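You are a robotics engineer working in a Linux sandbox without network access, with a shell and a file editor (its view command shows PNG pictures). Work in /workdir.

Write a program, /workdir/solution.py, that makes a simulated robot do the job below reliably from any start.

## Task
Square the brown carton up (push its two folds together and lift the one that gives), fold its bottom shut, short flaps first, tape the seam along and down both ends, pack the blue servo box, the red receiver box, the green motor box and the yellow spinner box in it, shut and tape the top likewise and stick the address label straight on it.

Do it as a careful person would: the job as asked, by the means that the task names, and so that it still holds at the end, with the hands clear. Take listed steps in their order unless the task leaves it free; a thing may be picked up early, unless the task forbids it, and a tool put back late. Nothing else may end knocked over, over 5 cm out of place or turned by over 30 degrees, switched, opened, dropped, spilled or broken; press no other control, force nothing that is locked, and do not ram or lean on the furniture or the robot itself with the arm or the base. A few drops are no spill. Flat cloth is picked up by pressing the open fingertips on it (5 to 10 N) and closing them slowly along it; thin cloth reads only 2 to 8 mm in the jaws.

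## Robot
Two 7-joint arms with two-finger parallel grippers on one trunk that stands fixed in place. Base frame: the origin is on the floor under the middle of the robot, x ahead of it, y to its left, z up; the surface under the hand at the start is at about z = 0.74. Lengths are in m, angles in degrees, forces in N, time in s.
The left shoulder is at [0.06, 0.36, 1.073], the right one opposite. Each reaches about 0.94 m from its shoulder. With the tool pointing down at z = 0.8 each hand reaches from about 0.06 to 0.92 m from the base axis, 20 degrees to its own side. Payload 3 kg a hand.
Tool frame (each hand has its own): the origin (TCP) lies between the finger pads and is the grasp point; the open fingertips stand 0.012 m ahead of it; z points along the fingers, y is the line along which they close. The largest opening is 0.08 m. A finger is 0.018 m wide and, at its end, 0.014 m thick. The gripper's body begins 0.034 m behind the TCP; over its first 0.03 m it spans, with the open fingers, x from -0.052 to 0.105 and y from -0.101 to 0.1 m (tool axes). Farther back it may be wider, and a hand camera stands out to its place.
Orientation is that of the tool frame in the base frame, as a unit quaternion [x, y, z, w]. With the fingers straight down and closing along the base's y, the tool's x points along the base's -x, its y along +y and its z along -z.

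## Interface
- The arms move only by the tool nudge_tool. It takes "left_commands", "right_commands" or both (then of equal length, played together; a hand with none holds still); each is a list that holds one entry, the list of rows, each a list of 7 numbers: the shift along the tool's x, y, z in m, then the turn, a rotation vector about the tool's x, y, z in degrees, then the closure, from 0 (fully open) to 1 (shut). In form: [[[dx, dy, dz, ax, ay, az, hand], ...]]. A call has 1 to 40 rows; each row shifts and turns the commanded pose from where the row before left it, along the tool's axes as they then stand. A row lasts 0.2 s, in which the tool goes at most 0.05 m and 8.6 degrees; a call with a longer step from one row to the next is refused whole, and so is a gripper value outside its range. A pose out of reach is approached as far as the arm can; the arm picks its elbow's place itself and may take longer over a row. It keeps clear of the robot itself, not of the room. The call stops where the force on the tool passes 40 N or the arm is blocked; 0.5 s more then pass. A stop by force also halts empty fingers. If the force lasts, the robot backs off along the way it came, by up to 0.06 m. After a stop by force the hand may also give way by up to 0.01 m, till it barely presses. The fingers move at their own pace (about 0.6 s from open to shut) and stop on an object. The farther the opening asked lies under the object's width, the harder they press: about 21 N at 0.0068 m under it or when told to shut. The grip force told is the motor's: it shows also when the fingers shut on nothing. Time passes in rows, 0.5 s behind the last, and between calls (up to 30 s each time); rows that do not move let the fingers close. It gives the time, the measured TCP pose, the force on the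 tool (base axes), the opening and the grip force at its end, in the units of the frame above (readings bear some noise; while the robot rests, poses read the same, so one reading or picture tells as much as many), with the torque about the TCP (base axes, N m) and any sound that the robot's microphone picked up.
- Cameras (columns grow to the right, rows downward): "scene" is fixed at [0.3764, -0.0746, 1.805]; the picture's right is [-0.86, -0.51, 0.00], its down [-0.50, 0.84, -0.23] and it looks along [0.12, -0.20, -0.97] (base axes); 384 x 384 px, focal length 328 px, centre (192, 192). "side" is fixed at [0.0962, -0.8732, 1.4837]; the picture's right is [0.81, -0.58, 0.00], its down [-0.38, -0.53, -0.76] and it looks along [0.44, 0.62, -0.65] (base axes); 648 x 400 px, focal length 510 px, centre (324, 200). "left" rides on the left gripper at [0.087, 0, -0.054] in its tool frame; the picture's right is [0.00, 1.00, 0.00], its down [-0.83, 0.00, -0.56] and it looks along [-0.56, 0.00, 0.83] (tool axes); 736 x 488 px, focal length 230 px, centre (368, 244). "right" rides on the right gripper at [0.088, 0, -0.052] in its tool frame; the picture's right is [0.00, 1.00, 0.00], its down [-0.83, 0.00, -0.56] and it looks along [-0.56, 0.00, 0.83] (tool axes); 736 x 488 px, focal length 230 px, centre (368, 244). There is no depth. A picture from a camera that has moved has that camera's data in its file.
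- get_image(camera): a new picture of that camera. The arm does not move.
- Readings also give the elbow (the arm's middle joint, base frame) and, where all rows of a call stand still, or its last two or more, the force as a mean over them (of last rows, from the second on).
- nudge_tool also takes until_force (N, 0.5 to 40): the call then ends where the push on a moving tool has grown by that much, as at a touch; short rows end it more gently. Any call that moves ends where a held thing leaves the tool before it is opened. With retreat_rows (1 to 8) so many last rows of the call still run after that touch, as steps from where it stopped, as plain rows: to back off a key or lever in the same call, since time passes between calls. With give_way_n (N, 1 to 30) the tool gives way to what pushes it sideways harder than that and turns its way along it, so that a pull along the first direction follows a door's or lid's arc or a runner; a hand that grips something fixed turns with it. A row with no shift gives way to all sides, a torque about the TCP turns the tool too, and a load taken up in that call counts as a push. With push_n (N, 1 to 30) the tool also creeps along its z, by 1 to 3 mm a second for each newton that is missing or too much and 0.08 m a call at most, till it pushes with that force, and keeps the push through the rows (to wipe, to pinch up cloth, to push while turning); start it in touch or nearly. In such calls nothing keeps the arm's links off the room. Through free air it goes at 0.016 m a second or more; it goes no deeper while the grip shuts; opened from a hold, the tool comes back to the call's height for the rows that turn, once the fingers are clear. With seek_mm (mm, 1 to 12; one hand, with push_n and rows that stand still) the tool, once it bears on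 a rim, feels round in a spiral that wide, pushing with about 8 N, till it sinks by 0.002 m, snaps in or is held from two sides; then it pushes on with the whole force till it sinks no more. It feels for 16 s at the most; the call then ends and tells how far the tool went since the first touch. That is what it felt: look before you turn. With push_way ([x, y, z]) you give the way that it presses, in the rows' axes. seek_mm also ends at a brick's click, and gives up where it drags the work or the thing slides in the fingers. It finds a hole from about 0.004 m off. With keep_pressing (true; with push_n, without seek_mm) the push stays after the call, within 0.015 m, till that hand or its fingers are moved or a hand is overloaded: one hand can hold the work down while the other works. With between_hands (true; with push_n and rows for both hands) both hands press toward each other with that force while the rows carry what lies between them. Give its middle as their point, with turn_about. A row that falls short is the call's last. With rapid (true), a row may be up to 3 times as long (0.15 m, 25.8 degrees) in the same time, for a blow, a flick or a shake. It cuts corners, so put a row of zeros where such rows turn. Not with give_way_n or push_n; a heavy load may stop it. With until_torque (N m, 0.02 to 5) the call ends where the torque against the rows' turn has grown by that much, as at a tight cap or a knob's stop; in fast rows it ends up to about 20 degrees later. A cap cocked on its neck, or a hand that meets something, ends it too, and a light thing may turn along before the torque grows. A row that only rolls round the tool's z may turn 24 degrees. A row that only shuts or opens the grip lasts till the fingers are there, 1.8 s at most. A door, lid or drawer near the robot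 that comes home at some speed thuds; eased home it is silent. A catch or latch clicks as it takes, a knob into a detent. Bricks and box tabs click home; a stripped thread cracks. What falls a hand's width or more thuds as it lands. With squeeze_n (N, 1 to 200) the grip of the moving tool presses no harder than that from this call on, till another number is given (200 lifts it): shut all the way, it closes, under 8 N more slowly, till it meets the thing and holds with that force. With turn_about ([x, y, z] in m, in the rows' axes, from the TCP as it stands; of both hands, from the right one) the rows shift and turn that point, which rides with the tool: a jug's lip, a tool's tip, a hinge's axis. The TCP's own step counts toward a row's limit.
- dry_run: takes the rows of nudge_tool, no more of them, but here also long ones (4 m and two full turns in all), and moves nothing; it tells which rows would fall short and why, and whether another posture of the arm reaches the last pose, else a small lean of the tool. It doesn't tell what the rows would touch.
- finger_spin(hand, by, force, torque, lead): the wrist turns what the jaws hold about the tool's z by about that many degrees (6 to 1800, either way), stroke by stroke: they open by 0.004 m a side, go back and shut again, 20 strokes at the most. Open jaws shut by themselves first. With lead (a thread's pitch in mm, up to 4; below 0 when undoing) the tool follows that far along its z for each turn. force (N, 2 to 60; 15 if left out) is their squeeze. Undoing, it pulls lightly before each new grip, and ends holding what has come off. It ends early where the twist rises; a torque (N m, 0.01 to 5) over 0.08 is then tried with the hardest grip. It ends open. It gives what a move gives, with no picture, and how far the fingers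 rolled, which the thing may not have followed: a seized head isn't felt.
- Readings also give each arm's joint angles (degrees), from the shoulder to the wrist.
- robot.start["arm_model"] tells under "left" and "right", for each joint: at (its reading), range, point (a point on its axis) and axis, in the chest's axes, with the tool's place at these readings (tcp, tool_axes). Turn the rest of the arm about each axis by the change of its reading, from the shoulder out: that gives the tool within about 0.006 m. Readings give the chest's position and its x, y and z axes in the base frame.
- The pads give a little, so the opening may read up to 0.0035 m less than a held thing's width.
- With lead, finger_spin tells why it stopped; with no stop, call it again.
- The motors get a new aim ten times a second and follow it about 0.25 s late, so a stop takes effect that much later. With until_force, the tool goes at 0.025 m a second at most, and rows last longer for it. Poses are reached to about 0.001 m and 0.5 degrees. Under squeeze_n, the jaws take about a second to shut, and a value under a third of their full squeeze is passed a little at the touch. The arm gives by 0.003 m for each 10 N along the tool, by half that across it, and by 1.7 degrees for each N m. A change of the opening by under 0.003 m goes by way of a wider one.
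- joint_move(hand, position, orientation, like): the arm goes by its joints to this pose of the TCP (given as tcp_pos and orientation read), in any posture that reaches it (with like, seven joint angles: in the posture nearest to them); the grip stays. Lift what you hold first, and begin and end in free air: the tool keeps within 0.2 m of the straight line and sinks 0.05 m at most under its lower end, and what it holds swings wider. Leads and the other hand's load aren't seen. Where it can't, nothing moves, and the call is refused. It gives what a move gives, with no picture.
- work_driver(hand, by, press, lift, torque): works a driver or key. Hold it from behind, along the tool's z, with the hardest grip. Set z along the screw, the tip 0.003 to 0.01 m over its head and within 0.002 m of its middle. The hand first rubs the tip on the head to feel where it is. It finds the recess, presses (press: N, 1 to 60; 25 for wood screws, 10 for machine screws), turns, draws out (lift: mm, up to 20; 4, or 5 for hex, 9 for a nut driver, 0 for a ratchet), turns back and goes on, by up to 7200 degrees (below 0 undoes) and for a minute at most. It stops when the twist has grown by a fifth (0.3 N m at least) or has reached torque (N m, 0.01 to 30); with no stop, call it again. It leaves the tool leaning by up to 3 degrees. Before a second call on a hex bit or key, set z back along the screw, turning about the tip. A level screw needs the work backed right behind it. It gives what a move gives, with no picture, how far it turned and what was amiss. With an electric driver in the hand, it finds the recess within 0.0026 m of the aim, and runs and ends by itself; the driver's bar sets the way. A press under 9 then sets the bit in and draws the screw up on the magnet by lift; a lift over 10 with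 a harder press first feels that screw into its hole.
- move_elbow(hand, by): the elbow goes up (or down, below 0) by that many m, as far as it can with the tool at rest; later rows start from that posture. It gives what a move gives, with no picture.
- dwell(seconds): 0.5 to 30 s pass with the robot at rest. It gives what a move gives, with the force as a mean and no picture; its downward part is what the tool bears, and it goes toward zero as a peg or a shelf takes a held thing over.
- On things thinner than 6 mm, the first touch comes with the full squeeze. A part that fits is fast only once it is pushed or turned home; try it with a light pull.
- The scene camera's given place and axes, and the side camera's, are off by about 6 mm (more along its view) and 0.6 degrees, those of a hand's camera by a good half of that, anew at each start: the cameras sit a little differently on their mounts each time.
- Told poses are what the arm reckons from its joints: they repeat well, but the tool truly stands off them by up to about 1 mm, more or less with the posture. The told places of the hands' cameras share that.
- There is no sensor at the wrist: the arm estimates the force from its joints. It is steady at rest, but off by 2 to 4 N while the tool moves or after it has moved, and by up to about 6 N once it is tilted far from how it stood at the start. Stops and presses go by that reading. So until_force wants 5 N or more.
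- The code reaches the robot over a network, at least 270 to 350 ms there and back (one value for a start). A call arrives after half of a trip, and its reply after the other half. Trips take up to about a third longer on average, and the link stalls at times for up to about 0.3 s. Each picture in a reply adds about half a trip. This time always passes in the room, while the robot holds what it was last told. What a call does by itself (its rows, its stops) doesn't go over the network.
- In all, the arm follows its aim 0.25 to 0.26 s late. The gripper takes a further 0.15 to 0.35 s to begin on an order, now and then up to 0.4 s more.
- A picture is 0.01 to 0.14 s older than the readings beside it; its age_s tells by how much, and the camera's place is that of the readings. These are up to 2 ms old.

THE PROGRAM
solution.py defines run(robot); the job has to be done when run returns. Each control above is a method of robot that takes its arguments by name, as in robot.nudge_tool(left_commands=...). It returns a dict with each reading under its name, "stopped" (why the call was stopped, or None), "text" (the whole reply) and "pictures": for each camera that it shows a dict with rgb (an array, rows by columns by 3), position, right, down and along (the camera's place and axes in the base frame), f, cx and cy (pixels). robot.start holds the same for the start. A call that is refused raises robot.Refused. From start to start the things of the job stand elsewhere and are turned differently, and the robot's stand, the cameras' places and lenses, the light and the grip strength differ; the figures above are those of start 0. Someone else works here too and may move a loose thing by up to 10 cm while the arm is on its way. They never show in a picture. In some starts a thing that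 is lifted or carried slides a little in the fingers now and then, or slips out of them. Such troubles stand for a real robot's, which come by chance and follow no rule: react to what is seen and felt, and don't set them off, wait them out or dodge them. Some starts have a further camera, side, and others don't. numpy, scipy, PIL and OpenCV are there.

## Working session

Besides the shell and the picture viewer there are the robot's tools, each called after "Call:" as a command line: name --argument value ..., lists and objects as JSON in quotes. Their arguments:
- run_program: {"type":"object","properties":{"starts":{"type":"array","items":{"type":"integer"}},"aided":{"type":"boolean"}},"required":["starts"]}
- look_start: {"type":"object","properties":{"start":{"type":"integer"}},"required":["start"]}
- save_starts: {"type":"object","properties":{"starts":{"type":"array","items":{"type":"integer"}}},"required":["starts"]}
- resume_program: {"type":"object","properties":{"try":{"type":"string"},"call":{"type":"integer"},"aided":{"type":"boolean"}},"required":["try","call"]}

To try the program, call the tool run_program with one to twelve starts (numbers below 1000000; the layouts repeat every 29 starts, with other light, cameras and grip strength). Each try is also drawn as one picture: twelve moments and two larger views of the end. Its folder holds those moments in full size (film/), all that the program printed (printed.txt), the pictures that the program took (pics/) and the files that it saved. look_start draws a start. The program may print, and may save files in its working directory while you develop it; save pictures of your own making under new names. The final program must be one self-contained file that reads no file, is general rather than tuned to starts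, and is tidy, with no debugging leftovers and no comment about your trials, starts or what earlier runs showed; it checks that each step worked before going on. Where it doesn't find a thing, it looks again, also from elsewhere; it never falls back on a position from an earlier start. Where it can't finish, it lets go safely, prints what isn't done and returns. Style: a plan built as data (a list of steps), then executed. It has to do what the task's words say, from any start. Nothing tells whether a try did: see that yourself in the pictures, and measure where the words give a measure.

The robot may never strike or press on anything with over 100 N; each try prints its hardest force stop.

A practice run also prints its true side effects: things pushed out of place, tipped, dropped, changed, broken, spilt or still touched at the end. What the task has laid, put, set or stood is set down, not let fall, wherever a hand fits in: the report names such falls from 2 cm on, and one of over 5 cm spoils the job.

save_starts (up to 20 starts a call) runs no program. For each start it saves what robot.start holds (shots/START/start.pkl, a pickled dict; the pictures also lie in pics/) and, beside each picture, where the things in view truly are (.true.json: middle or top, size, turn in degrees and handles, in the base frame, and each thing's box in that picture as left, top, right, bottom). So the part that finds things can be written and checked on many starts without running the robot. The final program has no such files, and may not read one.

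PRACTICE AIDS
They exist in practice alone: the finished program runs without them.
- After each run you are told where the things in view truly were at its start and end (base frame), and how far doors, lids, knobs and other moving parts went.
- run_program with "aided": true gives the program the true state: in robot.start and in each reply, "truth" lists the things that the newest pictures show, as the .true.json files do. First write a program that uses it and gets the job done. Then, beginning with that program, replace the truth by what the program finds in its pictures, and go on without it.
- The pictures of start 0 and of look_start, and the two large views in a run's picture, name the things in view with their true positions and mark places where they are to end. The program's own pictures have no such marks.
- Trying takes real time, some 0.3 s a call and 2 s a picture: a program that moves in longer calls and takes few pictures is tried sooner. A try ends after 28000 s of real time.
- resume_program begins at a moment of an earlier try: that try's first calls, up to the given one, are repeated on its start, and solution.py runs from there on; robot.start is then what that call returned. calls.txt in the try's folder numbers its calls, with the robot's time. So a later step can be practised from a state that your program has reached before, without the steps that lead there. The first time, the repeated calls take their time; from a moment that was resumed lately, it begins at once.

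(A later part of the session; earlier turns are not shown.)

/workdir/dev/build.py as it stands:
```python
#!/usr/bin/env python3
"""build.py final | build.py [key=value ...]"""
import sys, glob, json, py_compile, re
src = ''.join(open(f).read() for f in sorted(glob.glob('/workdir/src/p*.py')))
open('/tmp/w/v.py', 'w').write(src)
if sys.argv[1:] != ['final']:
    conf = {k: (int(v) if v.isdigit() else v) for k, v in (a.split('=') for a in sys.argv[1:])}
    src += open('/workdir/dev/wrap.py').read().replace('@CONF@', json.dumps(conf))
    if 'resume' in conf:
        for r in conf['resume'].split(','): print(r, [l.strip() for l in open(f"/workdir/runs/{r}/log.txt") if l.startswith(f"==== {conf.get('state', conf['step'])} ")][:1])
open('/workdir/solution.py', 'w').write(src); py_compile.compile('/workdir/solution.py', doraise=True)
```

Call:
resume_program --try "102_start214" --call 425 --aided true

```text
start 214: the program ran to its end; ended at 1475 s after 163 calls; force stops 0; side effects: none; picture: runs/103_start214/film.png
truly, at the start (base frame, m): brown carton middle [0.594, -0.379, 0.742], turned -92.0 degrees; blue servo box middle [0.587, -0.171, 0.754], turned -84.0 degrees; brown carton inside top [0.55, -0.377, 0.818], turned -92.0 degrees; red receiver box middle [0.496, -0.161, 0.752], turned 11.0 degrees; green motor box middle [0.684, -0.183, 0.76], turned 129.0 degrees; yellow spinner box middle [0.711, -0.092, 0.758], turned -18.0 degrees; address label middle [0.804, -0.139, 0.815], turned -100.0 degrees; grey sock middle [0.661, 0.03, 0.769], its own corners (two of the hem, then the upper outer ends) [[0.635, -0.005, 0.745], [0.69, 0.047, 0.749], [0.648, 0.066, 0.75], [0.693, 0.071, 0.75]], the middle of its top edge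 [0.659, -0.009, 0.775], 21% lying open; brown carton back bottom flap middle [0.501, -0.526, 0.751], turned to 0.0 degrees (shut 90.0, open 0.0); brown carton front bottom flap middle [0.506, -0.376, 0.742], turned to 0.0 degrees (shut 90.0, open 0.0); brown carton left bottom flap middle [0.51, -0.346, 0.748], turned to 0.0 degrees (shut 90.0, open 0.0); brown carton right bottom flap middle [0.504, -0.556, 0.744], turned to -0.0 degrees (shut 90.0, open 0.0); yellow polishing cloth middle [0.483, 0.051, 0.763], its own corners [[0.563, 0.075, 0.743], [0.542, 0.001, 0.75], [0.502, -0.004, 0.741], [0.457, 0.134, 0.742]], 22% lying open; grey sock middle [0.805, 0.026, 0.771], its own corners (two of the hem, then the upper outer ends) [[0.759, 0.046, 0.743], [0.795, 0.006, 0.754], [0.813, 0.034, 0.741], [0.83, 0.081, 0.742]], the middle of its top edge [0.813, 0.039, 0.83], 22% lying open; brown carton back wall middle [0.59, -0.529, 0.751], turned to 178.0 degrees (shut 90.0, open 0.0); brown carton left wall middle [0.595, -0.349, 0.748], turned to 2.0 degrees (shut 90.0, open 0.0)
truly, at the end (base frame, m): brown carton middle [0.547, -0.229, 0.792], turned 6.0 degrees; blue servo box middle [0.547, -0.271, 0.757], turned -175.0 degrees; brown carton inside top [0.555, -0.305, 0.748], turned 6.0 degrees; red receiver box middle [0.554, -0.342, 0.755], turned 6.0 degrees; green motor box middle [0.553, -0.336, 0.787], turned 3.0 degrees; yellow spinner box middle [0.546, -0.274, 0.789], turned -85.0 degrees; address label middle [0.804, -0.139, 0.815], turned -100.0 degrees; brown carton right top flap middle [0.621, -0.297, 0.839], turned to 90.0 degrees (shut 90.0, open 0.0); brown carton right wall middle [0.659, -0.295, 0.792], turned to 92.0 degrees (shut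 90.0, open 0.0); brown carton back top flap middle [0.554, -0.344, 0.843], turned to 90.1 degrees (shut 90.0, open 0.0); brown carton front top flap middle [0.551, -0.267, 0.843], turned to 90.3 degrees (shut 90.0, open 0.0); brown carton right bottom flap middle [0.621, -0.297, 0.745], turned to 89.7 degrees (shut 90.0, open 0.0); brown carton back wall middle [0.557, -0.382, 0.792], turned to 88.0 degrees (shut 90.0, open 0.0); brown carton left top flap middle [0.484, -0.314, 0.839], turned to 90.0 degrees (shut 90.0, open 0.0); brown carton back bottom flap middle [0.554, -0.344, 0.742], turned to 90.0 degrees (shut 90.0, open 0.0); brown carton front bottom flap middle [0.551, -0.267, 0.742], turned to 90.0 degrees (shut 90.0, open 0.0)
truly, parts that move: brown carton back bottom flap turns from 90 (shut) to 0 (open) degrees: 0 at the start, 0 to 90.3 on the way, 90 at the end; brown carton front bottom flap turns from 90 (shut) to 0 (open) degrees: 0 at the start, -0.1 to 90.3 on the way, 90 at the end; brown carton left bottom flap turns from 90 (shut) to 0 (open) degrees: 0 at the start, 0 to 151.3 on the way, 89.7 at the end; brown carton right bottom flap turns from 90 (shut) to 0 (open) degrees: -0 at the start, -0 to 153 on the way, 89.7 at the end; brown carton back wall turns from 90 (shut) to 0 (open) degrees: 178 at the start, 45 to 178 on the way, 88 at the end; brown carton left wall turns from 90 (shut) to 0 (open) degrees: 2 at the start, 2 to 135 on the way, 92 at the end; brown carton right wall turns from 90 (shut) to 0 (open) degrees: 2 at the start, 2 to 135 on the way, 92 at the end; brown carton back top flap turns from 90 (shut) to 0 (open) degrees: 0 at the start, -121.7 to 90.3 on the way, 90.1 at the end
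While trying to tape the top: stopped in row 21 (right hand): the held thing left the tool; the commanded pose is now the measured one
The carton is packed, taped and labelled.
```

```bash
cd /workdir; sed -E 's/ q[-0-9,]{15,}//g' runs/103_start214/log.txt | grep -n "rake\|STOCK\|TROUBLE\|come_to\|grip_gun\|drag\|regrip\|TAPE\|====\|peak\|FIT gun\|lay_gun" | cut -c1-210 | head -90
```

```text
16:   STOCK front 0.446 mat -0.030 leaflet 0.896 carton 551,-309,4 gun 899,-487,-99 [-184.      -3.       0.767] feeder 806,-139,-10 blue* 543,-282,-355 h28 z747 red* 552,-349,4 h24 z747 green* 551,-345,3 h40 z
17:==== 20 tape the top after call 451 cpu 6
20:[454] nudge come_to_gun:1888 t1145 |R 450,-620,1099 F-0,0,-0 w80.0
21:[455] joint come_to_gun:1888 t1146 |L 350,350,1100 F0,0,-2 w80.0 |R 450,-620,1100 F-0,1,-1 w80.0
22:[456] nudge come_to_gun:1891 t1152 |R 847,-363,953 F-1,-0,0 w56.1 ## lab[830,-144,777 y-100 t0] 
23:   FIT gun 899,-488 -98.5 q0.36 d 0,-1 0.5
25:   FIT gun 896,-488 -99.4 q0.32 d -3,-0 -0.9
27:[461] nudge rake_gun:1924 t1158 |R 854,-372,825 F-1,-1,1 w0.0
28:[462] nudge rake_gun:1925 t1161 |R 856,-373,812 F-0,-0,0 w0.0 STOP stopped in row 6 (right hand): the force on the tool changed by as much as was asked; the commanded pose now lies on the row's line, as far 
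29:[463] nudge rake_gun:1927 t1170 |R 657,-552,811 F2,2,15 w0.0 ## Lb=90 gun[673,-518,769 y-101 t179] 
30:[464] nudge rake_gun:1929 t1172 |R 654,-551,862 F-1,0,-1 w0.0 ## gun[675,-517,767 y-101 t176] 
37:   STOCK front 0.446 mat -0.030 leaflet 0.896 carton 551,-309,4 gun 697,-663,-101 [-184.      -3.       0.767] feeder 806,-139,-10 blue* 543,-282,-355 h28 z747 red* 552,-349,4 h24 z747 green* 551,-345,3 h40 
38:[481] nudge come_to_gun:1888 t1206 |R 450,-619,1099 F-1,0,-0 w79.7
39:[482] joint come_to_gun:1888 t1208 |L 350,351,1100 F1,-0,0 w80.0 |R 450,-621,1099 F-0,0,1 w79.7
40:[483] nudge come_to_gun:1891 t1211 |R 719,-451,926 F-0,0,1 w55.8
41:   FIT gun 694,-665 -101.2 q0.46 d -3,-1 0.1
43:   FIT gun 692,-664 -101.7 q0.43 d -2,1 -0.5
45:[488] nudge grip_gun:1899 t1219 |R 702,-459,767 F-0,1,1 w22.0 ## gun[672,-516,767 y-102 t175] 
47:[490] nudge regrip_gun:1953 t1232 |L 521,-70,1220 F2,-1,-1 w49.9 ## gun[503,-75,1034 y46 t90] 
48:[491] nudge regrip_gun:1954 t1235 |L 521,-69,1176 F0,-0,-0 w49.9 ## gun[503,-75,1034 y47 t90] 
49:[492] nudge regrip_gun:1955 t1237 |L 520,-70,1175 F-2,1,0 w22.0 ## gun[503,-75,1034 y140 t90] 
50:[493] nudge regrip_gun:1957 t1238 |R 521,-79,1096 F1,0,-1 w70.4 ## gun[504,-75,1033 y87 t90] 
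51:[494] nudge regrip_gun:1958 t1240 |R 520,-163,1096 F2,2,0 w70.4 ## gun[504,-75,1033 y83 t90] 
52:[495] nudge regrip_gun:1959 t1246 |L 522,-70,1174 F0,-2,-1 w22.0 |R 520,-163,1071 F2,1,0 w70.4 ## gun[539,-63,1033 y-164 t90] 
53:[496] nudge regrip_gun:1961 t1250 |R 520,-78,1071 F0,0,-0 w70.4 ## gun[538,-63,1032 y-165 t90] 
54:[497] nudge regrip_gun:1962 t1252 |R 520,-78,1071 F2,1,0 w22.0 ## gun[537,-63,1033 y-163 t90] 
55:[498] nudge regrip_gun:1964 t1254 |L 521,-70,1175 F0,-2,-2 w49.9 ## gun[537,-63,1032 y-142 t90] 
56:[499] nudge regrip_gun:1965 t1256 |L 520,129,1220 F1,-1,-1 w49.9 ## gun[538,-64,1032 y-143 t90] 
59:[502] nudge lay_gun:1942 t1268 |R 648,-779,784 F-1,-0,-3 w22.0 STOP stopped in row 6 (right hand): the force on the tool changed by as much as was asked; the commanded pose now lies on the row's line, as far
71:[515] nudge come_to_gun:1888 t1299 |R 453,-618,1102 F-0,0,0 w80.0
72:[516] joint come_to_gun:1888 t1300 |L 488,-310,859 F-1,2,8 w23.9 |R 450,-620,1100 F0,1,0 w80.0
73:[517] nudge come_to_gun:1891 t1304 |R 648,-778,936 F-0,1,-0 w56.1
74:   FIT gun 826,-731 25.3 q0.64 d 2,0 -0.1
76:   FIT gun 826,-733 24.9 q0.56 d -1,-1 -0.4
78:[522] nudge grip_gun:1899 t1312 |R 650,-778,777 F-2,1,0 w22.0 ## gun[676,-746,769 y25 t0] 
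124:   TROUBLE Trouble('stopped in row 21 (right hand): the held thing left the tool; the commanded pose is now the measured one')
125:   peak 16 
126:==== 99 find the things again after call 560 cpu 14
142:   STOCK front 0.446 mat -0.030 leaflet 0.896 carton 553,-305,6 gun 803,-699,11 [0.    0.    0.769] feeder 806,-139,-10 blue* 543,-282,-355 h28 z747 red* 552,-349,4 h24 z747 green* 551,-345,3 h40 z771 yello
143:   peak 3 
144:==== 20 tape the top after call 584 cpu 15
147:   TAPE [1. 1. 1.]
148:   peak 2 
```

```bash
cd /workdir; python3 dev/build.py final; cp solution.py /tmp/w/final_104.py; rm -rf /tmp/w/src_104; cp -r src /tmp/w/src_104; python3 -m pyflakes solution.py 2>&1 | head; diff /tmp/w/final_102.py solution.py | grep -c '^[<>]'
```

```text
python3.13: No module named pyflakes
56
```

Call:
run_program --starts '[232,233,234,236,238,239,240,241,242,257]'

```text
start 232: the program ran to its end; ended at 1163 s after 434 calls; force stops 0; side effects: none; picture: runs/104_start232/film.png
truly, at the start (base frame, m): brown carton middle [0.53, -0.314, 0.742], turned -112.0 degrees; blue servo box middle [0.617, 0.014, 0.754], turned -11.0 degrees; brown carton inside top [0.488, -0.297, 0.818], turned -112.0 degrees; red receiver box middle [0.419, -0.001, 0.752], turned -63.0 degrees; green motor box middle [0.431, -0.121, 0.76], turned -125.0 degrees; yellow spinner box middle [0.526, -0.017, 0.758], turned 164.0 degrees; address label middle [0.74, -0.131, 0.815], turned -69.0 degrees; brown carton back wall middle [0.474, -0.453, 0.751], turned to 178.0 degrees (shut 90.0, open 0.0); brown carton back top flap middle [0.556, -0.486, 0.751], turned to 0.0 degrees (shut 90.0, open 0.0); brown carton back bottom flap middle [0.391,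 -0.42, 0.751], turned to 0.0 degrees (shut 90.0, open 0.0); red tape gun middle [0.632, -0.641, 0.769], turned 7.0 degrees; yellow polishing cloth middle [0.383, 0.151, 0.763], its own corners [[0.462, 0.175, 0.743], [0.442, 0.101, 0.75], [0.401, 0.096, 0.741], [0.357, 0.234, 0.742]], 22% lying open; brown carton front top flap middle [0.612, -0.347, 0.742], turned to 0.0 degrees (shut 90.0, open 0.0); brown carton left wall middle [0.541, -0.286, 0.748], turned to 2.0 degrees (shut 90.0, open 0.0); brown carton front bottom flap middle [0.447, -0.281, 0.742], turned to 0.0 degrees (shut 90.0, open 0.0); brown carton left top flap middle [0.62, -0.318, 0.748], turned to 0.0 degrees (shut 90.0, open 0.0)
truly, at the end (base frame, m): brown carton middle [0.568, -0.233, 0.793], turned 5.0 degrees; blue servo box middle [0.568, -0.275, 0.758], turned -175.0 degrees; brown carton inside top [0.574, -0.309, 0.748], turned 5.0 degrees; red receiver box middle [0.574, -0.343, 0.757], turned -86.0 degrees; green motor box middle [0.577, -0.34, 0.789], turned -176.0 degrees; yellow spinner box middle [0.569, -0.282, 0.79], turned 4.0 degrees; address label middle [0.572, -0.276, 0.845], turned 95.0 degrees; red tape gun middle [0.632, -0.644, 0.769], turned 7.0 degrees; yellow polishing cloth middle [0.383, 0.151, 0.763], its own corners [[0.462, 0.175, 0.743], [0.442, 0.101, 0.75], [0.401, 0.096, 0.741], [0.357, 0.234, 0.742]], 22% lying open; brown carton back top flap middle [0.575, -0.348, 0.843], turned to 90.0 degrees (shut 90.0, open 0.0); brown carton left top flap middle [0.505, -0.316, 0.839], turned to 89.9 degrees (shut 90.0, open 0.0); brown carton back wall middle [0.578, -0.386, 0.792], turned to 89.1 degrees (shut 90.0, open 0.0); brown carton left wall middle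 [0.467, -0.319, 0.792], turned to 90.9 degrees (shut 90.0, open 0.0); red terry cloth middle [0.627, 0.304, 0.76], its own corners [[0.617, 0.329, 0.743], [0.731, 0.328, 0.743], [0.74, 0.3, 0.743], [0.544, 0.37, 0.743]], 26% lying open; brown carton front top flap middle [0.571, -0.271, 0.843], turned to 90.2 degrees (shut 90.0, open 0.0); grey sock middle [0.561, 0.13, 0.769], its own corners (two of the hem, then the upper outer ends) [[0.535, 0.095, 0.745], [0.59, 0.147, 0.749], [0.548, 0.166, 0.75], [0.593, 0.171, 0.75]], the middle of its top edge [0.559, 0.091, 0.775], 21% lying open
truly, parts that move: brown carton back wall turns from 90 (shut) to 0 (open) degrees: 178 at the start, 45 to 178 on the way, 89.1 at the end; brown carton back top flap turns from 90 (shut) to 0 (open) degrees: 0 at the start, -120.4 to 90.3 on the way, 90 at the end; brown carton back bottom flap turns from 90 (shut) to 0 (open) degrees: 0 at the start, 0 to 90.3 on the way, 89.9 at the end; brown carton front top flap turns from 90 (shut) to 0 (open) degrees: 0 at the start, -123.3 to 90.3 on the way, 90.2 at the end; brown carton left wall turns from 90 (shut) to 0 (open) degrees: 2 at the start, 2 to 135 on the way, 90.9 at the end; brown carton front bottom flap turns from 90 (shut) to 0 (open) degrees: 0 at the start, -0.2 to 90.3 on the way, 89.9 at the end; brown carton left top flap turns from 90 (shut) to 0 (open) degrees: 0 at the start, -79.5 to 151.4 on the way, 89.9 at the end; brown carton right top flap turns from 90 (shut) to 0 (open) degrees: -0 at the start, -24.3 to 150.8 on the way, 89.9 at the end
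The carton is packed, taped and labelled.

start 233: the program ran to its end; ended at 1152 s after 446 calls; force stops 0; side effects: none; picture: runs/104_start233/film.png
truly, at the start (base frame, m): brown carton middle [0.538, -0.269, 0.742], turned -90.0 degrees; blue servo box middle [0.547, -0.08, 0.754], turned -88.0 degrees; brown carton inside top [0.494, -0.269, 0.818], turned -90.0 degrees; red receiver box middle [0.746, -0.027, 0.752], turned 109.0 degrees; green motor box middle [0.644, 0.008, 0.76], turned -89.0 degrees; yellow spinner box middle [0.544, 0.011, 0.758], turned -60.0 degrees; address label middle [0.743, -0.144, 0.815], turned -90.0 degrees; grey sock middle [0.705, 0.126, 0.771], its own corners (two of the hem, then the upper outer ends) [[0.659, 0.146, 0.743], [0.695, 0.106, 0.754], [0.713, 0.134, 0.741], [0.73, 0.181, 0.742]], the middle of its top edge [0.713, 0.139, 0.83], 22% lying open; grey sock middle [0.561, 0.13, 0.769], its own corners (two of the hem, then the upper outer ends) [[0.535, 0.095, 0.745], [0.59, 0.147, 0.749], [0.548, 0.166, 0.75], [0.593, 0.171, 0.75]], the middle of its top edge [0.559, 0.091, 0.775], 21% lying open; brown carton back bottom flap middle [0.449, -0.419, 0.751], turned to 0.0 degrees (shut 90.0, open 0.0); brown carton back wall middle [0.538, -0.419, 0.751], turned to 178.0 degrees (shut 90.0, open 0.0); brown carton front bottom flap middle [0.449, -0.269, 0.742], turned to 0.0 degrees (shut 90.0, open 0.0); brown carton left bottom flap middle [0.453, -0.239, 0.748], turned to 0.0 degrees (shut 90.0, open 0.0); red terry cloth middle [0.627, 0.304, 0.76], its own corners [[0.617, 0.329, 0.743], [0.731, 0.328, 0.743], [0.74, 0.3, 0.743], [0.544, 0.37, 0.743]], 26% lying open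; brown carton back top flap middle [0.627, -0.419, 0.751], turned to 0.0 degrees (shut 90.0, open 0.0); brown carton left wall middle [0.538, -0.239, 0.748], turned to 2.0 degrees (shut 90.0, open 0.0)
truly, at the end (base frame, m): brown carton middle [0.55, -0.229, 0.792], turned 1.0 degrees; blue servo box middle [0.548, -0.274, 0.759], turned 92.0 degrees; brown carton inside top [0.551, -0.305, 0.748], turned 1.0 degrees; red receiver box middle [0.548, -0.34, 0.759], turned 91.0 degrees; green motor box middle [0.547, -0.339, 0.791], turned -89.0 degrees; yellow spinner box middle [0.547, -0.279, 0.793], turned 178.0 degrees; address label middle [0.55, -0.269, 0.845], turned 90.0 degrees; red tape gun middle [0.585, -0.664, 0.769], turned 10.0 degrees; brown carton back top flap middle [0.546, -0.344, 0.843], turned to 90.0 degrees (shut 90.0, open 0.0); yellow polishing cloth middle [0.383, 0.151, 0.763], its own corners [[0.462, 0.175, 0.743], [0.442, 0.101, 0.75], [0.401, 0.096, 0.741], [0.357, 0.234, 0.742]], 22% lying open; brown carton back wall middle [0.547, -0.382, 0.792], turned to 87.8 degrees (shut 90.0, open 0.0); brown carton left top flap middle [0.48, -0.308, 0.839], turned to 89.9 degrees (shut 90.0, open 0.0); brown carton left wall middle [0.442, -0.307, 0.792], turned to 92.2 degrees (shut 90.0, open 0.0); red terry cloth middle [0.627, 0.304, 0.76], its own corners [[0.617, 0.329, 0.743], [0.731, 0.328, 0.743], [0.74, 0.3, 0.743], [0.544, 0.37, 0.743]], 26% lying open; brown carton right top flap middle [0.617, -0.303, 0.839], turned to 89.9 degrees (shut 90.0, open 0.0); brown carton front top flap middle [0.551, -0.267, 0.843], turned to 90.2 degrees (shut 90.0, open 0.0)
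truly, parts that move: brown carton back bottom flap turns from 90 (shut) to 0 (open) degrees: 0 at the start, 0 to 90.3 on the way, 90 at the end; brown carton back wall turns from 90 (shut) to 0 (open) degrees: 178 at the start, 45 to 178 on the way, 87.8 at the end; brown carton front bottom flap turns from 90 (shut) to 0 (open) degrees: 0 at the start, 0 to 90.3 on the way, 90 at the end; brown carton left bottom flap turns from 90 (shut) to 0 (open) degrees: 0 at the start, 0 to 151.3 on the way, 89.7 at the end; brown carton back top flap turns from 90 (shut) to 0 (open) degrees: 0 at the start, -120.6 to 90.3 on the way, 90 at the end; brown carton left wall turns from 90 (shut) to 0 (open) degrees: 2 at the start, 2 to 135 on the way, 92.2 at the end; brown carton right wall turns from 90 (shut) to 0 (open) degrees: 2 at the start, 2 to 135 on the way, 92.2 at the end; brown carton right bottom flap turns from 90 (shut) to 0 (open) degrees: -0 at the start, -0 to 151 on the way, 89.7 at the end
While trying to pack the yellow spinner box: stopped in row 15 (right hand): the held thing left the tool; the commanded pose is now the measured one
The carton is packed, taped and labelled.

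start 234: the program ran to its end; ended at 754 s after 313 calls; force stops 0; side effects: none; picture: runs/104_start234/film.png
truly, at the start (base frame, m): brown carton middle [0.495, -0.365, 0.742], turned -102.0 degrees; blue servo box middle [0.445, -0.037, 0.754], turned 117.0 degrees; brown carton inside top [0.451, -0.356, 0.818], turned -102.0 degrees; red receiver box middle [0.423, -0.156, 0.752], turned 101.0 degrees; green motor box middle [0.53, -0.148, 0.76], turned -72.0 degrees; yellow spinner box middle [0.638, -0.076, 0.758], turned -167.0 degrees; address label middle [0.737, -0.165, 0.815], turned -93.0 degrees; brown carton back wall middle [0.465, -0.512, 0.751], turned to 178.0 degrees (shut 90.0, open 0.0); brown carton back bottom flap middle [0.378, -0.494, 0.751], turned to 0.0 degrees (shut 90.0, open 0.0); brown carton back top flap middle [0.552, -0.53, 0.751], turned to 0.0 degrees (shut 90.0, open 0.0); grey sock middle [0.561, 0.08, 0.769], its own corners (two of the hem, then the upper outer ends) [[0.535, 0.045, 0.745], [0.59, 0.097, 0.749], [0.548, 0.116, 0.75], [0.593, 0.121, 0.75]], the middle of its top edge [0.559, 0.041, 0.775], 21% lying open; brown carton front bottom flap middle [0.408, -0.348, 0.742], turned to 0.0 degrees (shut 90.0, open 0.0); brown carton left wall middle [0.501, -0.336, 0.748], turned to 2.0 degrees (shut 90.0, open 0.0); brown carton front top flap middle [0.582, -0.383, 0.742], turned to 0.0 degrees (shut 90.0, open 0.0); brown carton left bottom flap middle [0.417, -0.319, 0.748], turned to 0.0 degrees (shut 90.0, open 0.0); brown carton left top flap middle [0.584, -0.353, 0.748], turned to 0.0 degrees (shut 90.0, open 0.0)
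truly, at the end (base frame, m): brown carton middle [0.528, -0.045, 0.742], turned -92.0 degrees; blue servo box middle [0.454, 0.085, 0.754], turned 88.0 degrees; brown carton inside top [0.484, -0.043, 0.818], turned -92.0 degrees; red receiver box middle [0.722, -0.038, 0.752], turned 180.0 degrees; green motor box middle [0.736, -0.629, 0.76], turned -90.0 degrees; yellow spinner box middle [0.645, 0.085, 0.758], turned 178.0 degrees; address label middle [0.737, -0.165, 0.815], turned -93.0 degrees; red tape gun middle [0.583, -0.686, 0.769], turned 1.0 degrees; yellow polishing cloth middle [0.376, 0.12, 0.761], its own corners [[0.468, 0.154, 0.755], [0.441, 0.109, 0.764], [0.408, 0.073, 0.748], [0.335, 0.19, 0.742]], 23% lying open; red terry cloth middle [0.627, 0.254, 0.76], its own corners [[0.617, 0.279, 0.743], [0.731, 0.278, 0.743], [0.74, 0.25, 0.743], [0.544, 0.32, 0.743]], 26% lying open
truly, parts that move: brown carton back wall turns from 90 (shut) to 0 (open) degrees: 178 at the start, 100 to 178 on the way, 146.6 at the end; brown carton back bottom flap turns from 90 (shut) to 0 (open) degrees: 0 at the start, 0 to 0 on the way, 0 at the end; brown carton back top flap turns from 90 (shut) to 0 (open) degrees: 0 at the start, 0 to 0 on the way, 0 at the end; brown carton front bottom flap turns from 90 (shut) to 0 (open) degrees: 0 at the start, 0 to 0.1 on the way, 0.1 at the end; brown carton left wall turns from 90 (shut) to 0 (open) degrees: 2 at the start, 2 to 80 on the way, 33.4 at the end; brown carton front top flap turns from 90 (shut) to 0 (open) degrees: 0 at the start, 0 to 0.1 on the way, 0.1 at the end; brown carton left bottom flap turns from 90 (shut) to 0 (open) degrees: 0 at the start, 0 to 0.2 on the way, 0.2 at the end; brown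 carton left top flap turns from 90 (shut) to 0 (open) degrees: 0 at the start, 0 to 0.3 on the way, 0.3 at the end
While trying to square it up: the carton isn't square
While trying to square it up: the carton isn't square
While trying to find the things again: the blue box isn't found
While trying to find the things again: the blue box isn't found
While trying to find the things again: the blue box isn't found
While trying to find the things again: the blue box isn't found
While trying to find the things again: the blue box isn't found
While trying to find the things again: the blue box isn't found
While trying to find the things again: the blue box isn't found
Not done: make room; bring the flat carton into reach; push its folds together and lift the one that gives; square it up; stand it bottom up; fold the bottom's short flaps; turn it lengthwise; fold the bottom's long flaps; tape the bottom; have the tape gun back in its place; turn the carton over; spread the top's long flaps; spread the top's short flaps; pack the blue servo box; pack the red receiver box; pack the green motor box; pack the yellow spinner box; fold the top's short flaps; fold the top's long flaps; tape the top; take the label; stick the label on; press it on; leave the tape gun in its place; clear the hands

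start 236: the program ran to its end; ended at 1112 s after 435 calls; force stops 0; side effects: none; picture: runs/104_start236/film.png
truly, at the start (base frame, m): brown carton middle [0.534, -0.374, 0.742], turned -77.0 degrees; blue servo box middle [0.671, -0.114, 0.754], turned 22.0 degrees; brown carton inside top [0.49, -0.384, 0.818], turned -77.0 degrees; red receiver box middle [0.479, -0.192, 0.752], turned -135.0 degrees; green motor box middle [0.59, -0.209, 0.76], turned 124.0 degrees; yellow spinner box middle [0.547, -0.111, 0.758], turned -78.0 degrees; address label middle [0.767, -0.169, 0.815], turned -92.0 degrees; brown carton back bottom flap middle [0.481, -0.54, 0.751], turned to 0.0 degrees (shut 90.0, open 0.0); brown carton back wall middle [0.568, -0.52, 0.751], turned to 178.0 degrees (shut 90.0, open 0.0); brown carton front bottom flap middle [0.447, -0.394, 0.742], turned to 0.0 degrees (shut 90.0, open 0.0); brown carton left bottom flap middle [0.444, -0.364, 0.748], turned to 0.0 degrees (shut 90.0, open 0.0); red tape gun middle [0.608, -0.72, 0.769], turned 32.0 degrees; brown carton left wall middle [0.527, -0.345, 0.748], turned to 2.0 degrees (shut 90.0, open 0.0); brown carton back top flap middle [0.654, -0.5, 0.751], turned to 0.0 degrees (shut 90.0, open 0.0); brown carton front top flap middle [0.62, -0.354, 0.742], turned to 0.0 degrees (shut 90.0, open 0.0); brown carton left top flap middle [0.61, -0.325, 0.748], turned to 0.0 degrees (shut 90.0, open 0.0)
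truly, at the end (base frame, m): brown carton middle [0.542, -0.23, 0.792], turned 5.0 degrees; blue servo box middle [0.541, -0.272, 0.758], turned -175.0 degrees; brown carton inside top [0.549, -0.307, 0.748], turned 5.0 degrees; red receiver box middle [0.547, -0.343, 0.755], turned -175.0 degrees; green motor box middle [0.546, -0.338, 0.787], turned -175.0 degrees; yellow spinner box middle [0.542, -0.275, 0.79], turned -175.0 degrees; address label middle [0.545, -0.271, 0.845], turned 95.0 degrees; red tape gun middle [0.606, -0.719, 0.769], turned 32.0 degrees; brown carton back top flap middle [0.546, -0.346, 0.843], turned to 90.0 degrees (shut 90.0, open 0.0); brown carton back wall middle [0.549, -0.384, 0.792], turned to 87.7 degrees (shut 90.0, open 0.0); brown carton left top flap middle [0.477, -0.314, 0.839], turned to 90.0 degrees (shut 90.0, open 0.0); brown carton left wall middle [0.439, -0.316, 0.792], turned to 92.3 degrees (shut 90.0, open 0.0); brown carton right top flap middle [0.614, -0.3, 0.839], turned to 90.0 degrees (shut 90.0, open 0.0); brown carton front top flap middle [0.546, -0.268, 0.843], turned to 90.3 degrees (shut 90.0, open 0.0)
truly, parts that move: brown carton back bottom flap turns from 90 (shut) to 0 (open) degrees: 0 at the start, 0 to 90.3 on the way, 90 at the end; brown carton back wall turns from 90 (shut) to 0 (open) degrees: 178 at the start, 45 to 178 on the way, 87.7 at the end; brown carton front bottom flap turns from 90 (shut) to 0 (open) degrees: 0 at the start, 0 to 90.3 on the way, 90 at the end; brown carton left bottom flap turns from 90 (shut) to 0 (open) degrees: 0 at the start, 0 to 150.5 on the way, 89.7 at the end; brown carton left wall turns from 90 (shut) to 0 (open) degrees: 2 at the start, 2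 to 135 on the way, 92.3 at the end; brown carton back top flap turns from 90 (shut) to 0 (open) degrees: 0 at the start, -120.8 to 90.3 on the way, 90 at the end; brown carton front top flap turns from 90 (shut) to 0 (open) degrees: 0 at the start, -122.1 to 90.3 on the way, 90.3 at the end; brown carton left top flap turns from 90 (shut) to 0 (open) degrees: 0 at the start, -73.6 to 150.3 on the way, 90 at the end
The carton is packed, taped and labelled.

start 238: the program ran to its end; ended at 1101 s after 410 calls; force stops 0; side effects: none; picture: runs/104_start238/film.png
truly, at the start (base frame, m): blue servo box middle [0.725, 0.003, 0.754], turned 53.0 degrees; brown carton inside top [0.413, -0.229, 0.818], turned -85.0 degrees; red receiver box middle [0.42, -0.009, 0.752], turned -119.0 degrees; green motor box middle [0.552, -0.023, 0.76], turned 125.0 degrees; yellow spinner box middle [0.666, -0.088, 0.758], turned -110.0 degrees; address label middle [0.781, -0.125, 0.815], turned -104.0 degrees; grey sock middle [0.705, 0.126, 0.771], its own corners (two of the hem, then the upper outer ends) [[0.659, 0.146, 0.743], [0.695, 0.106, 0.754], [0.713, 0.134, 0.741], [0.73, 0.181, 0.742]], the middle of its top edge [0.713, 0.139, 0.83], 22% lying open; brown carton right wall middle [0.474, -0.405, 0.744], turned to 2.0 degrees (shut 90.0, open 0.0); brown carton back wall middle [0.471, -0.374, 0.751], turned to 178.0 degrees (shut 90.0, open 0.0); grey sock middle [0.561, 0.13, 0.769], its own corners (two of the hem, then the upper outer ends) [[0.535, 0.095, 0.745], [0.59, 0.147, 0.749], [0.548, 0.166, 0.75], [0.593, 0.171, 0.75]], the middle of its top edge [0.559, 0.091, 0.775], 21% lying open; brown carton back top flap middle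 [0.56, -0.366, 0.751], turned to 0.0 degrees (shut 90.0, open 0.0); brown carton right bottom flap middle [0.39, -0.412, 0.744], turned to -0.0 degrees (shut 90.0, open 0.0); brown carton back bottom flap middle [0.383, -0.383, 0.751], turned to 0.0 degrees (shut 90.0, open 0.0); red terry cloth middle [0.627, 0.304, 0.76], its own corners [[0.617, 0.329, 0.743], [0.731, 0.328, 0.743], [0.74, 0.3, 0.743], [0.544, 0.37, 0.743]], 26% lying open; red tape gun middle [0.606, -0.643, 0.769], turned -2.0 degrees; orange t-shirt middle [0.872, 0.31, 0.775], its own corners (two of the hem, then the upper outer ends) [[0.791, 0.315, 0.742], [0.867, 0.333, 0.741], [0.888, 0.212, 0.741], [0.811, 0.383, 0.743]], the middle of its top edge [0.964, 0.258, 0.742], 17% lying open
truly, at the end (base frame, m): brown carton middle [0.531, -0.233, 0.792], turned 5.0 degrees; blue servo box middle [0.531, -0.274, 0.758], turned 13.0 degrees; brown carton inside top [0.537, -0.31, 0.748], turned 5.0 degrees; red receiver box middle [0.536, -0.343, 0.759], turned -85.0 degrees; green motor box middle [0.537, -0.344, 0.791], turned 94.0 degrees; yellow spinner box middle [0.53, -0.275, 0.79], turned 5.0 degrees; address label middle [0.538, -0.273, 0.845], turned 94.0 degrees; red tape gun middle [0.604, -0.645, 0.769], turned -3.0 degrees; brown carton back top flap middle [0.535, -0.349, 0.843], turned to 89.9 degrees (shut 90.0, open 0.0); yellow polishing cloth middle [0.383, 0.151, 0.763], its own corners [[0.462, 0.175, 0.743], [0.442, 0.101, 0.75], [0.401, 0.096, 0.741], [0.357, 0.234, 0.742]], 22% lying open; brown carton back wall middle [0.538, -0.387, 0.792], turned to 87.9 degrees (shut 90.0, open 0.0); brown carton left top flap middle [0.466, -0.317, 0.839], turned to 89.9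 degrees (shut 90.0, open 0.0); brown carton left wall middle [0.428, -0.319, 0.792], turned to 92.1 degrees (shut 90.0, open 0.0); brown carton right top flap middle [0.602, -0.303, 0.839], turned to 89.9 degrees (shut 90.0, open 0.0); brown carton front top flap middle [0.534, -0.272, 0.843], turned to 90.2 degrees (shut 90.0, open 0.0); red terry cloth middle [0.627, 0.304, 0.76], its own corners [[0.617, 0.329, 0.743], [0.731, 0.328, 0.743], [0.74, 0.3, 0.743], [0.544, 0.37, 0.743]], 26% lying open
truly, parts that move: brown carton right wall turns from 90 (shut) to 0 (open) degrees: 2 at the start, 2 to 135 on the way, 92.1 at the end; brown carton back wall turns from 90 (shut) to 0 (open) degrees: 178 at the start, 45 to 178 on the way, 87.9 at the end; brown carton back top flap turns from 90 (shut) to 0 (open) degrees: 0 at the start, -120.8 to 90.3 on the way, 89.9 at the end; brown carton right bottom flap turns from 90 (shut) to 0 (open) degrees: -0 at the start, -0 to 152.2 on the way, 89.7 at the end; brown carton back bottom flap turns from 90 (shut) to 0 (open) degrees: 0 at the start, 0 to 90.3 on the way, 90 at the end; brown carton left top flap turns from 90 (shut) to 0 (open) degrees: 0 at the start, -74.4 to 150.4 on the way, 89.9 at the end; brown carton right top flap turns from 90 (shut) to 0 (open) degrees: -0 at the start, -21.4 to 151.3 on the way, 89.9 at the end; brown carton front top flap turns from 90 (shut) to 0 (open) degrees: 0 at the start, -123.4 to 90.3 on the way, 90.2 at the end
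The carton is packed, taped and labelled.

start 239: the program ran to its end; ended at 1139 s after 435 calls; force stops 0; side effects: none; picture: runs/104_start239/film.png
truly, at the start (base frame, m): brown carton middle [0.644, -0.255, 0.742], turned -90.0 degrees; blue servo box middle [0.529, -0.099, 0.754], turned -178.0 degrees; brown carton inside top [0.599, -0.255, 0.818], turned -90.0 degrees; red receiver box middle [0.519, -0.002, 0.752], turned -108.0 degrees; green motor box middle [0.653, -0.062, 0.76], turned -146.0 degrees; yellow spinner box middle [0.764, 0.034, 0.758], turned 168.0 degrees; address label middle [0.829, -0.089, 0.815], turned -83.0 degrees; grey sock middle [0.661, 0.13, 0.769], its own corners (two of the hem, then the upper outer ends) [[0.635, 0.095, 0.745], [0.69, 0.147, 0.749], [0.648, 0.166, 0.75], [0.693, 0.171, 0.75]], the middle of its top edge [0.659, 0.091, 0.775], 21% lying open; brown carton back bottom flap middle [0.554, -0.405, 0.751], turned to 0.0 degrees (shut 90.0, open 0.0); yellow polishing cloth middle [0.483, 0.151, 0.763], its own corners [[0.562, 0.175, 0.743], [0.542, 0.101, 0.75], [0.501, 0.096, 0.741], [0.457, 0.234, 0.742]], 22% lying open; brown carton right bottom flap middle [0.558, -0.435, 0.744], turned to -0.0 degrees (shut 90.0, open 0.0); brown carton front bottom flap middle [0.555, -0.255, 0.742], turned to 0.0 degrees (shut 90.0, open 0.0); brown carton left bottom flap middle [0.559, -0.225, 0.748], turned to 0.0 degrees (shut 90.0, open 0.0); brown carton back wall middle [0.643, -0.405, 0.751], turned to 178.0 degrees (shut 90.0, open 0.0); brown carton right wall middle [0.643, -0.435, 0.744], turned to 2.0 degrees (shut 90.0, open 0.0); grey sock middle [0.805, 0.126, 0.771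], its own corners (two of the hem, then the upper outer ends) [[0.759, 0.146, 0.743], [0.795, 0.106, 0.754], [0.813, 0.134, 0.741], [0.83, 0.181, 0.742]], the middle of its top edge [0.813, 0.139, 0.83], 22% lying open
truly, at the end (base frame, m): brown carton middle [0.555, -0.237, 0.793], turned 7.0 degrees; blue servo box middle [0.554, -0.278, 0.758], turned 6.0 degrees; brown carton inside top [0.564, -0.313, 0.748], turned 7.0 degrees; red receiver box middle [0.563, -0.344, 0.759], turned -83.0 degrees; green motor box middle [0.56, -0.346, 0.791], turned -173.0 degrees; yellow spinner box middle [0.554, -0.28, 0.79], turned 2.0 degrees; address label middle [0.556, -0.274, 0.845], turned 96.0 degrees; brown carton back top flap middle [0.562, -0.352, 0.843], turned to 89.9 degrees (shut 90.0, open 0.0); brown carton left top flap middle [0.493, -0.323, 0.839], turned to 90.6 degrees (shut 90.0, open 0.0); brown carton back wall middle [0.567, -0.39, 0.792], turned to 87.7 degrees (shut 90.0, open 0.0); yellow polishing cloth middle [0.483, 0.151, 0.763], its own corners [[0.562, 0.175, 0.743], [0.542, 0.101, 0.75], [0.501, 0.096, 0.741], [0.457, 0.234, 0.742]], 22% lying open; brown carton left wall middle [0.455, -0.326, 0.792], turned to 92.3 degrees (shut 90.0, open 0.0); red tape gun middle [0.722, -0.643, 0.769], turned 14.0 degrees; brown carton front top flap middle [0.56, -0.274, 0.843], turned to 90.2 degrees (shut 90.0, open 0.0); brown carton right top flap middle [0.629, -0.304, 0.839], turned to 89.9 degrees (shut 90.0, open 0.0)
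truly, parts that move: brown carton back bottom flap turns from 90 (shut) to 0 (open) degrees: 0 at the start, 0 to 90.3 on the way, 89.9 at the end; brown carton right bottom flap turns from 90 (shut) to 0 (open) degrees: -0 at the start, -0 to 152.1 on the way, 89.7 at the end; brown carton front bottom flap turns from 90 (shut) to 0 (open) degrees: 0 at the start, -0.3 to 90.3 on the way, 89.9 at the end; brown carton left bottom flap turns from 90 (shut) to 0 (open) degrees: 0 at the start, 0 to 149.7 on the way, 89.7 at the end; brown carton back wall turns from 90 (shut) to 0 (open) degrees: 178 at the start, 45 to 178 on the way, 87.7 at the end; brown carton right wall turns from 90 (shut) to 0 (open) degrees: 2 at the start, 2 to 135 on the way, 92.3 at the end; brown carton right top flap turns from 90 (shut) to 0 (open) degrees: -0 at the start, -20.3 to 148.8 on the way, 89.9 at the end; brown carton back top flap turns from 90 (shut) to 0 (open) degrees: 0 at the start, -120.4 to 90.3 on the way, 89.9 at the end
The carton is packed, taped and labelled.

start 240: the program ran to its end; ended at 1164 s after 447 calls; force stops 0; side effects: none; picture: runs/104_start240/film.png
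truly, at the start (base frame, m): brown carton middle [0.471, -0.35, 0.742], turned -86.0 degrees; blue servo box middle [0.616, -0.161, 0.754], turned 106.0 degrees; brown carton inside top [0.427, -0.353, 0.818], turned -86.0 degrees; red receiver box middle [0.451, -0.147, 0.752], turned -100.0 degrees; green motor box middle [0.516, -0.065, 0.76], turned 0.0 degrees; yellow spinner box middle [0.648, -0.055, 0.758], turned 86.0 degrees; address label middle [0.764, -0.192, 0.815], turned -85.0 degrees; grey sock middle [0.561, 0.08, 0.769], its own corners (two of the hem, then the upper outer ends) [[0.535, 0.045, 0.745], [0.59, 0.097, 0.749], [0.548, 0.116, 0.75], [0.593, 0.121, 0.75]], the middle of its top edge [0.559, 0.041, 0.775], 21% lying open; grey sock middle [0.705, 0.076, 0.771], its own corners (two of the hem, then the upper outer ends) [[0.659, 0.096, 0.743], [0.695, 0.056, 0.754], [0.713, 0.084, 0.741], [0.73, 0.131, 0.742]], the middle of its top edge [0.713, 0.089, 0.83], 22% lying open; brown carton back bottom flap middle [0.394, -0.506, 0.751], turned to 0.0 degrees (shut 90.0, open 0.0); brown carton back wall middle [0.483, -0.499, 0.751], turned to 178.0 degrees (shut 90.0, open 0.0); brown carton back top flap middle [0.571, -0.493, 0.751], turned to 0.0 degrees (shut 90.0, open 0.0); red terry cloth middle [0.627, 0.254, 0.76], its own corners [[0.617, 0.279, 0.743], [0.731, 0.278, 0.743], [0.74, 0.25, 0.743], [0.544, 0.32, 0.743]], 26% lying open; brown carton front bottom flap middle [0.383, -0.356, 0.742], turned to 0.0 degrees (shut 90.0, open 0.0); yellow polishing cloth middle [0.383, 0.101, 0.763], its own corners [[0.463, 0.125, 0.743], [0.442, 0.051, 0.75], [0.402, 0.046, 0.741], [0.357, 0.184, 0.742]], 22% lying open; brown carton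 left bottom flap middle [0.384, -0.326, 0.748], turned to 0.0 degrees (shut 90.0, open 0.0)
truly, at the end (base frame, m): brown carton middle [0.56, -0.254, 0.793], turned 5.0 degrees; blue servo box middle [0.56, -0.296, 0.758], turned 5.0 degrees; brown carton inside top [0.567, -0.33, 0.748], turned 5.0 degrees; red receiver box middle [0.566, -0.368, 0.755], turned 5.0 degrees; green motor box middle [0.565, -0.363, 0.787], turned 95.0 degrees; yellow spinner box middle [0.559, -0.296, 0.79], turned -85.0 degrees; address label middle [0.562, -0.295, 0.845], turned 95.0 degrees; brown carton back top flap middle [0.564, -0.369, 0.843], turned to 90.0 degrees (shut 90.0, open 0.0); brown carton left top flap middle [0.495, -0.338, 0.839], turned to 90.1 degrees (shut 90.0, open 0.0); brown carton back wall middle [0.568, -0.407, 0.792], turned to 87.7 degrees (shut 90.0, open 0.0); red tape gun middle [0.629, -0.731, 0.769], turned 15.0 degrees; brown carton left wall middle [0.457, -0.34, 0.792], turned to 92.3 degrees (shut 90.0, open 0.0); yellow polishing cloth middle [0.383, 0.101, 0.763], its own corners [[0.463, 0.125, 0.743], [0.442, 0.051, 0.75], [0.402, 0.046, 0.741], [0.357, 0.184, 0.742]], 22% lying open; brown carton front top flap middle [0.563, -0.292, 0.843], turned to 90.3 degrees (shut 90.0, open 0.0); brown carton right top flap middle [0.632, -0.322, 0.839], turned to 90.0 degrees (shut 90.0, open 0.0); red terry cloth middle [0.627, 0.254, 0.76], its own corners [[0.617, 0.279, 0.743], [0.731, 0.278, 0.743], [0.74, 0.25, 0.743], [0.544, 0.32, 0.743]], 26% lying open
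truly, parts that move: brown carton back bottom flap turns from 90 (shut) to 0 (open) degrees: 0 at the start, 0 to 90.3 on the way, 90 at the end; brown carton back wall turns from 90 (shut) to 0 (open) degrees: 178 at the start, 45 to 178 on the way, 87.7 at the end; brown carton back top flap turns from 90 (shut) to 0 (open) degrees: 0 at the start, -121.7 to 90.3 on the way, 90 at the end; brown carton front bottom flap turns from 90 (shut) to 0 (open) degrees: 0 at the start, 0 to 90.3 on the way, 90 at the end; brown carton left bottom flap turns from 90 (shut) to 0 (open) degrees: 0 at the start, 0 to 150.5 on the way, 89.7 at the end; brown carton front top flap turns from 90 (shut) to 0 (open) degrees: 0 at the start, -124 to 90.3 on the way, 90.3 at the end; brown carton left wall turns from 90 (shut) to 0 (open) degrees: 2 at the start, 2 to 135 on the way, 92.3 at the end; brown carton left top flap turns from 90 (shut) to 0 (open) degrees: 0 at the start, -75.9 to 152.5 on the way, 90.1 at the end
The carton is packed, taped and labelled.

start 241: the program ran to its end; ended at 1049 s after 410 calls; force stops 0; side effects: none; picture: runs/104_start241/film.png
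truly, at the start (base frame, m): brown carton middle [0.588, -0.304, 0.742], turned -82.0 degrees; blue servo box middle [0.506, -0.02, 0.754], turned -107.0 degrees; brown carton inside top [0.544, -0.31, 0.818], turned -82.0 degrees; red receiver box middle [0.669, -0.027, 0.752], turned -88.0 degrees; green motor box middle [0.689, -0.117, 0.76], turned -50.0 degrees; yellow spinner box middle [0.759, -0.282, 0.758], turned 151.0 degrees; address label middle [0.803, -0.074, 0.815], turned -93.0 degrees; brown carton back bottom flap middle [0.521, -0.465, 0.751], turned to 0.0 degrees (shut 90.0, open 0.0); brown carton right bottom flap middle [0.529, -0.494, 0.744], turned to -0.0 degrees (shut 90.0, open 0.0); brown carton back wall middle [0.609, -0.453, 0.751], turned to 178.0 degrees (shut 90.0, open 0.0); brown carton front bottom flap middle [0.5, -0.316, 0.742], turned to 0.0 degrees (shut 90.0, open 0.0); brown carton right wall middle [0.613, -0.483, 0.744], turned to 2.0 degrees (shut 90.0, open 0.0); brown carton left bottom flap middle [0.5, -0.286, 0.748], turned to 0.0 degrees (shut 90.0, open 0.0); brown carton left wall middle [0.584, -0.274, 0.748], turned to 2.0 degrees (shut 90.0, open 0.0); brown carton back top flap middle [0.697, -0.44, 0.751], turned to 0.0 degrees (shut 90.0, open 0.0); grey sock middle [0.611, 0.13, 0.769], its own corners (two of the hem, then the upper outer ends) [[0.585, 0.095, 0.745], [0.64, 0.147, 0.749], [0.598, 0.166, 0.75], [0.643, 0.171, 0.75]], the middle of its top edge [0.609, 0.091, 0.775], 21% lying open
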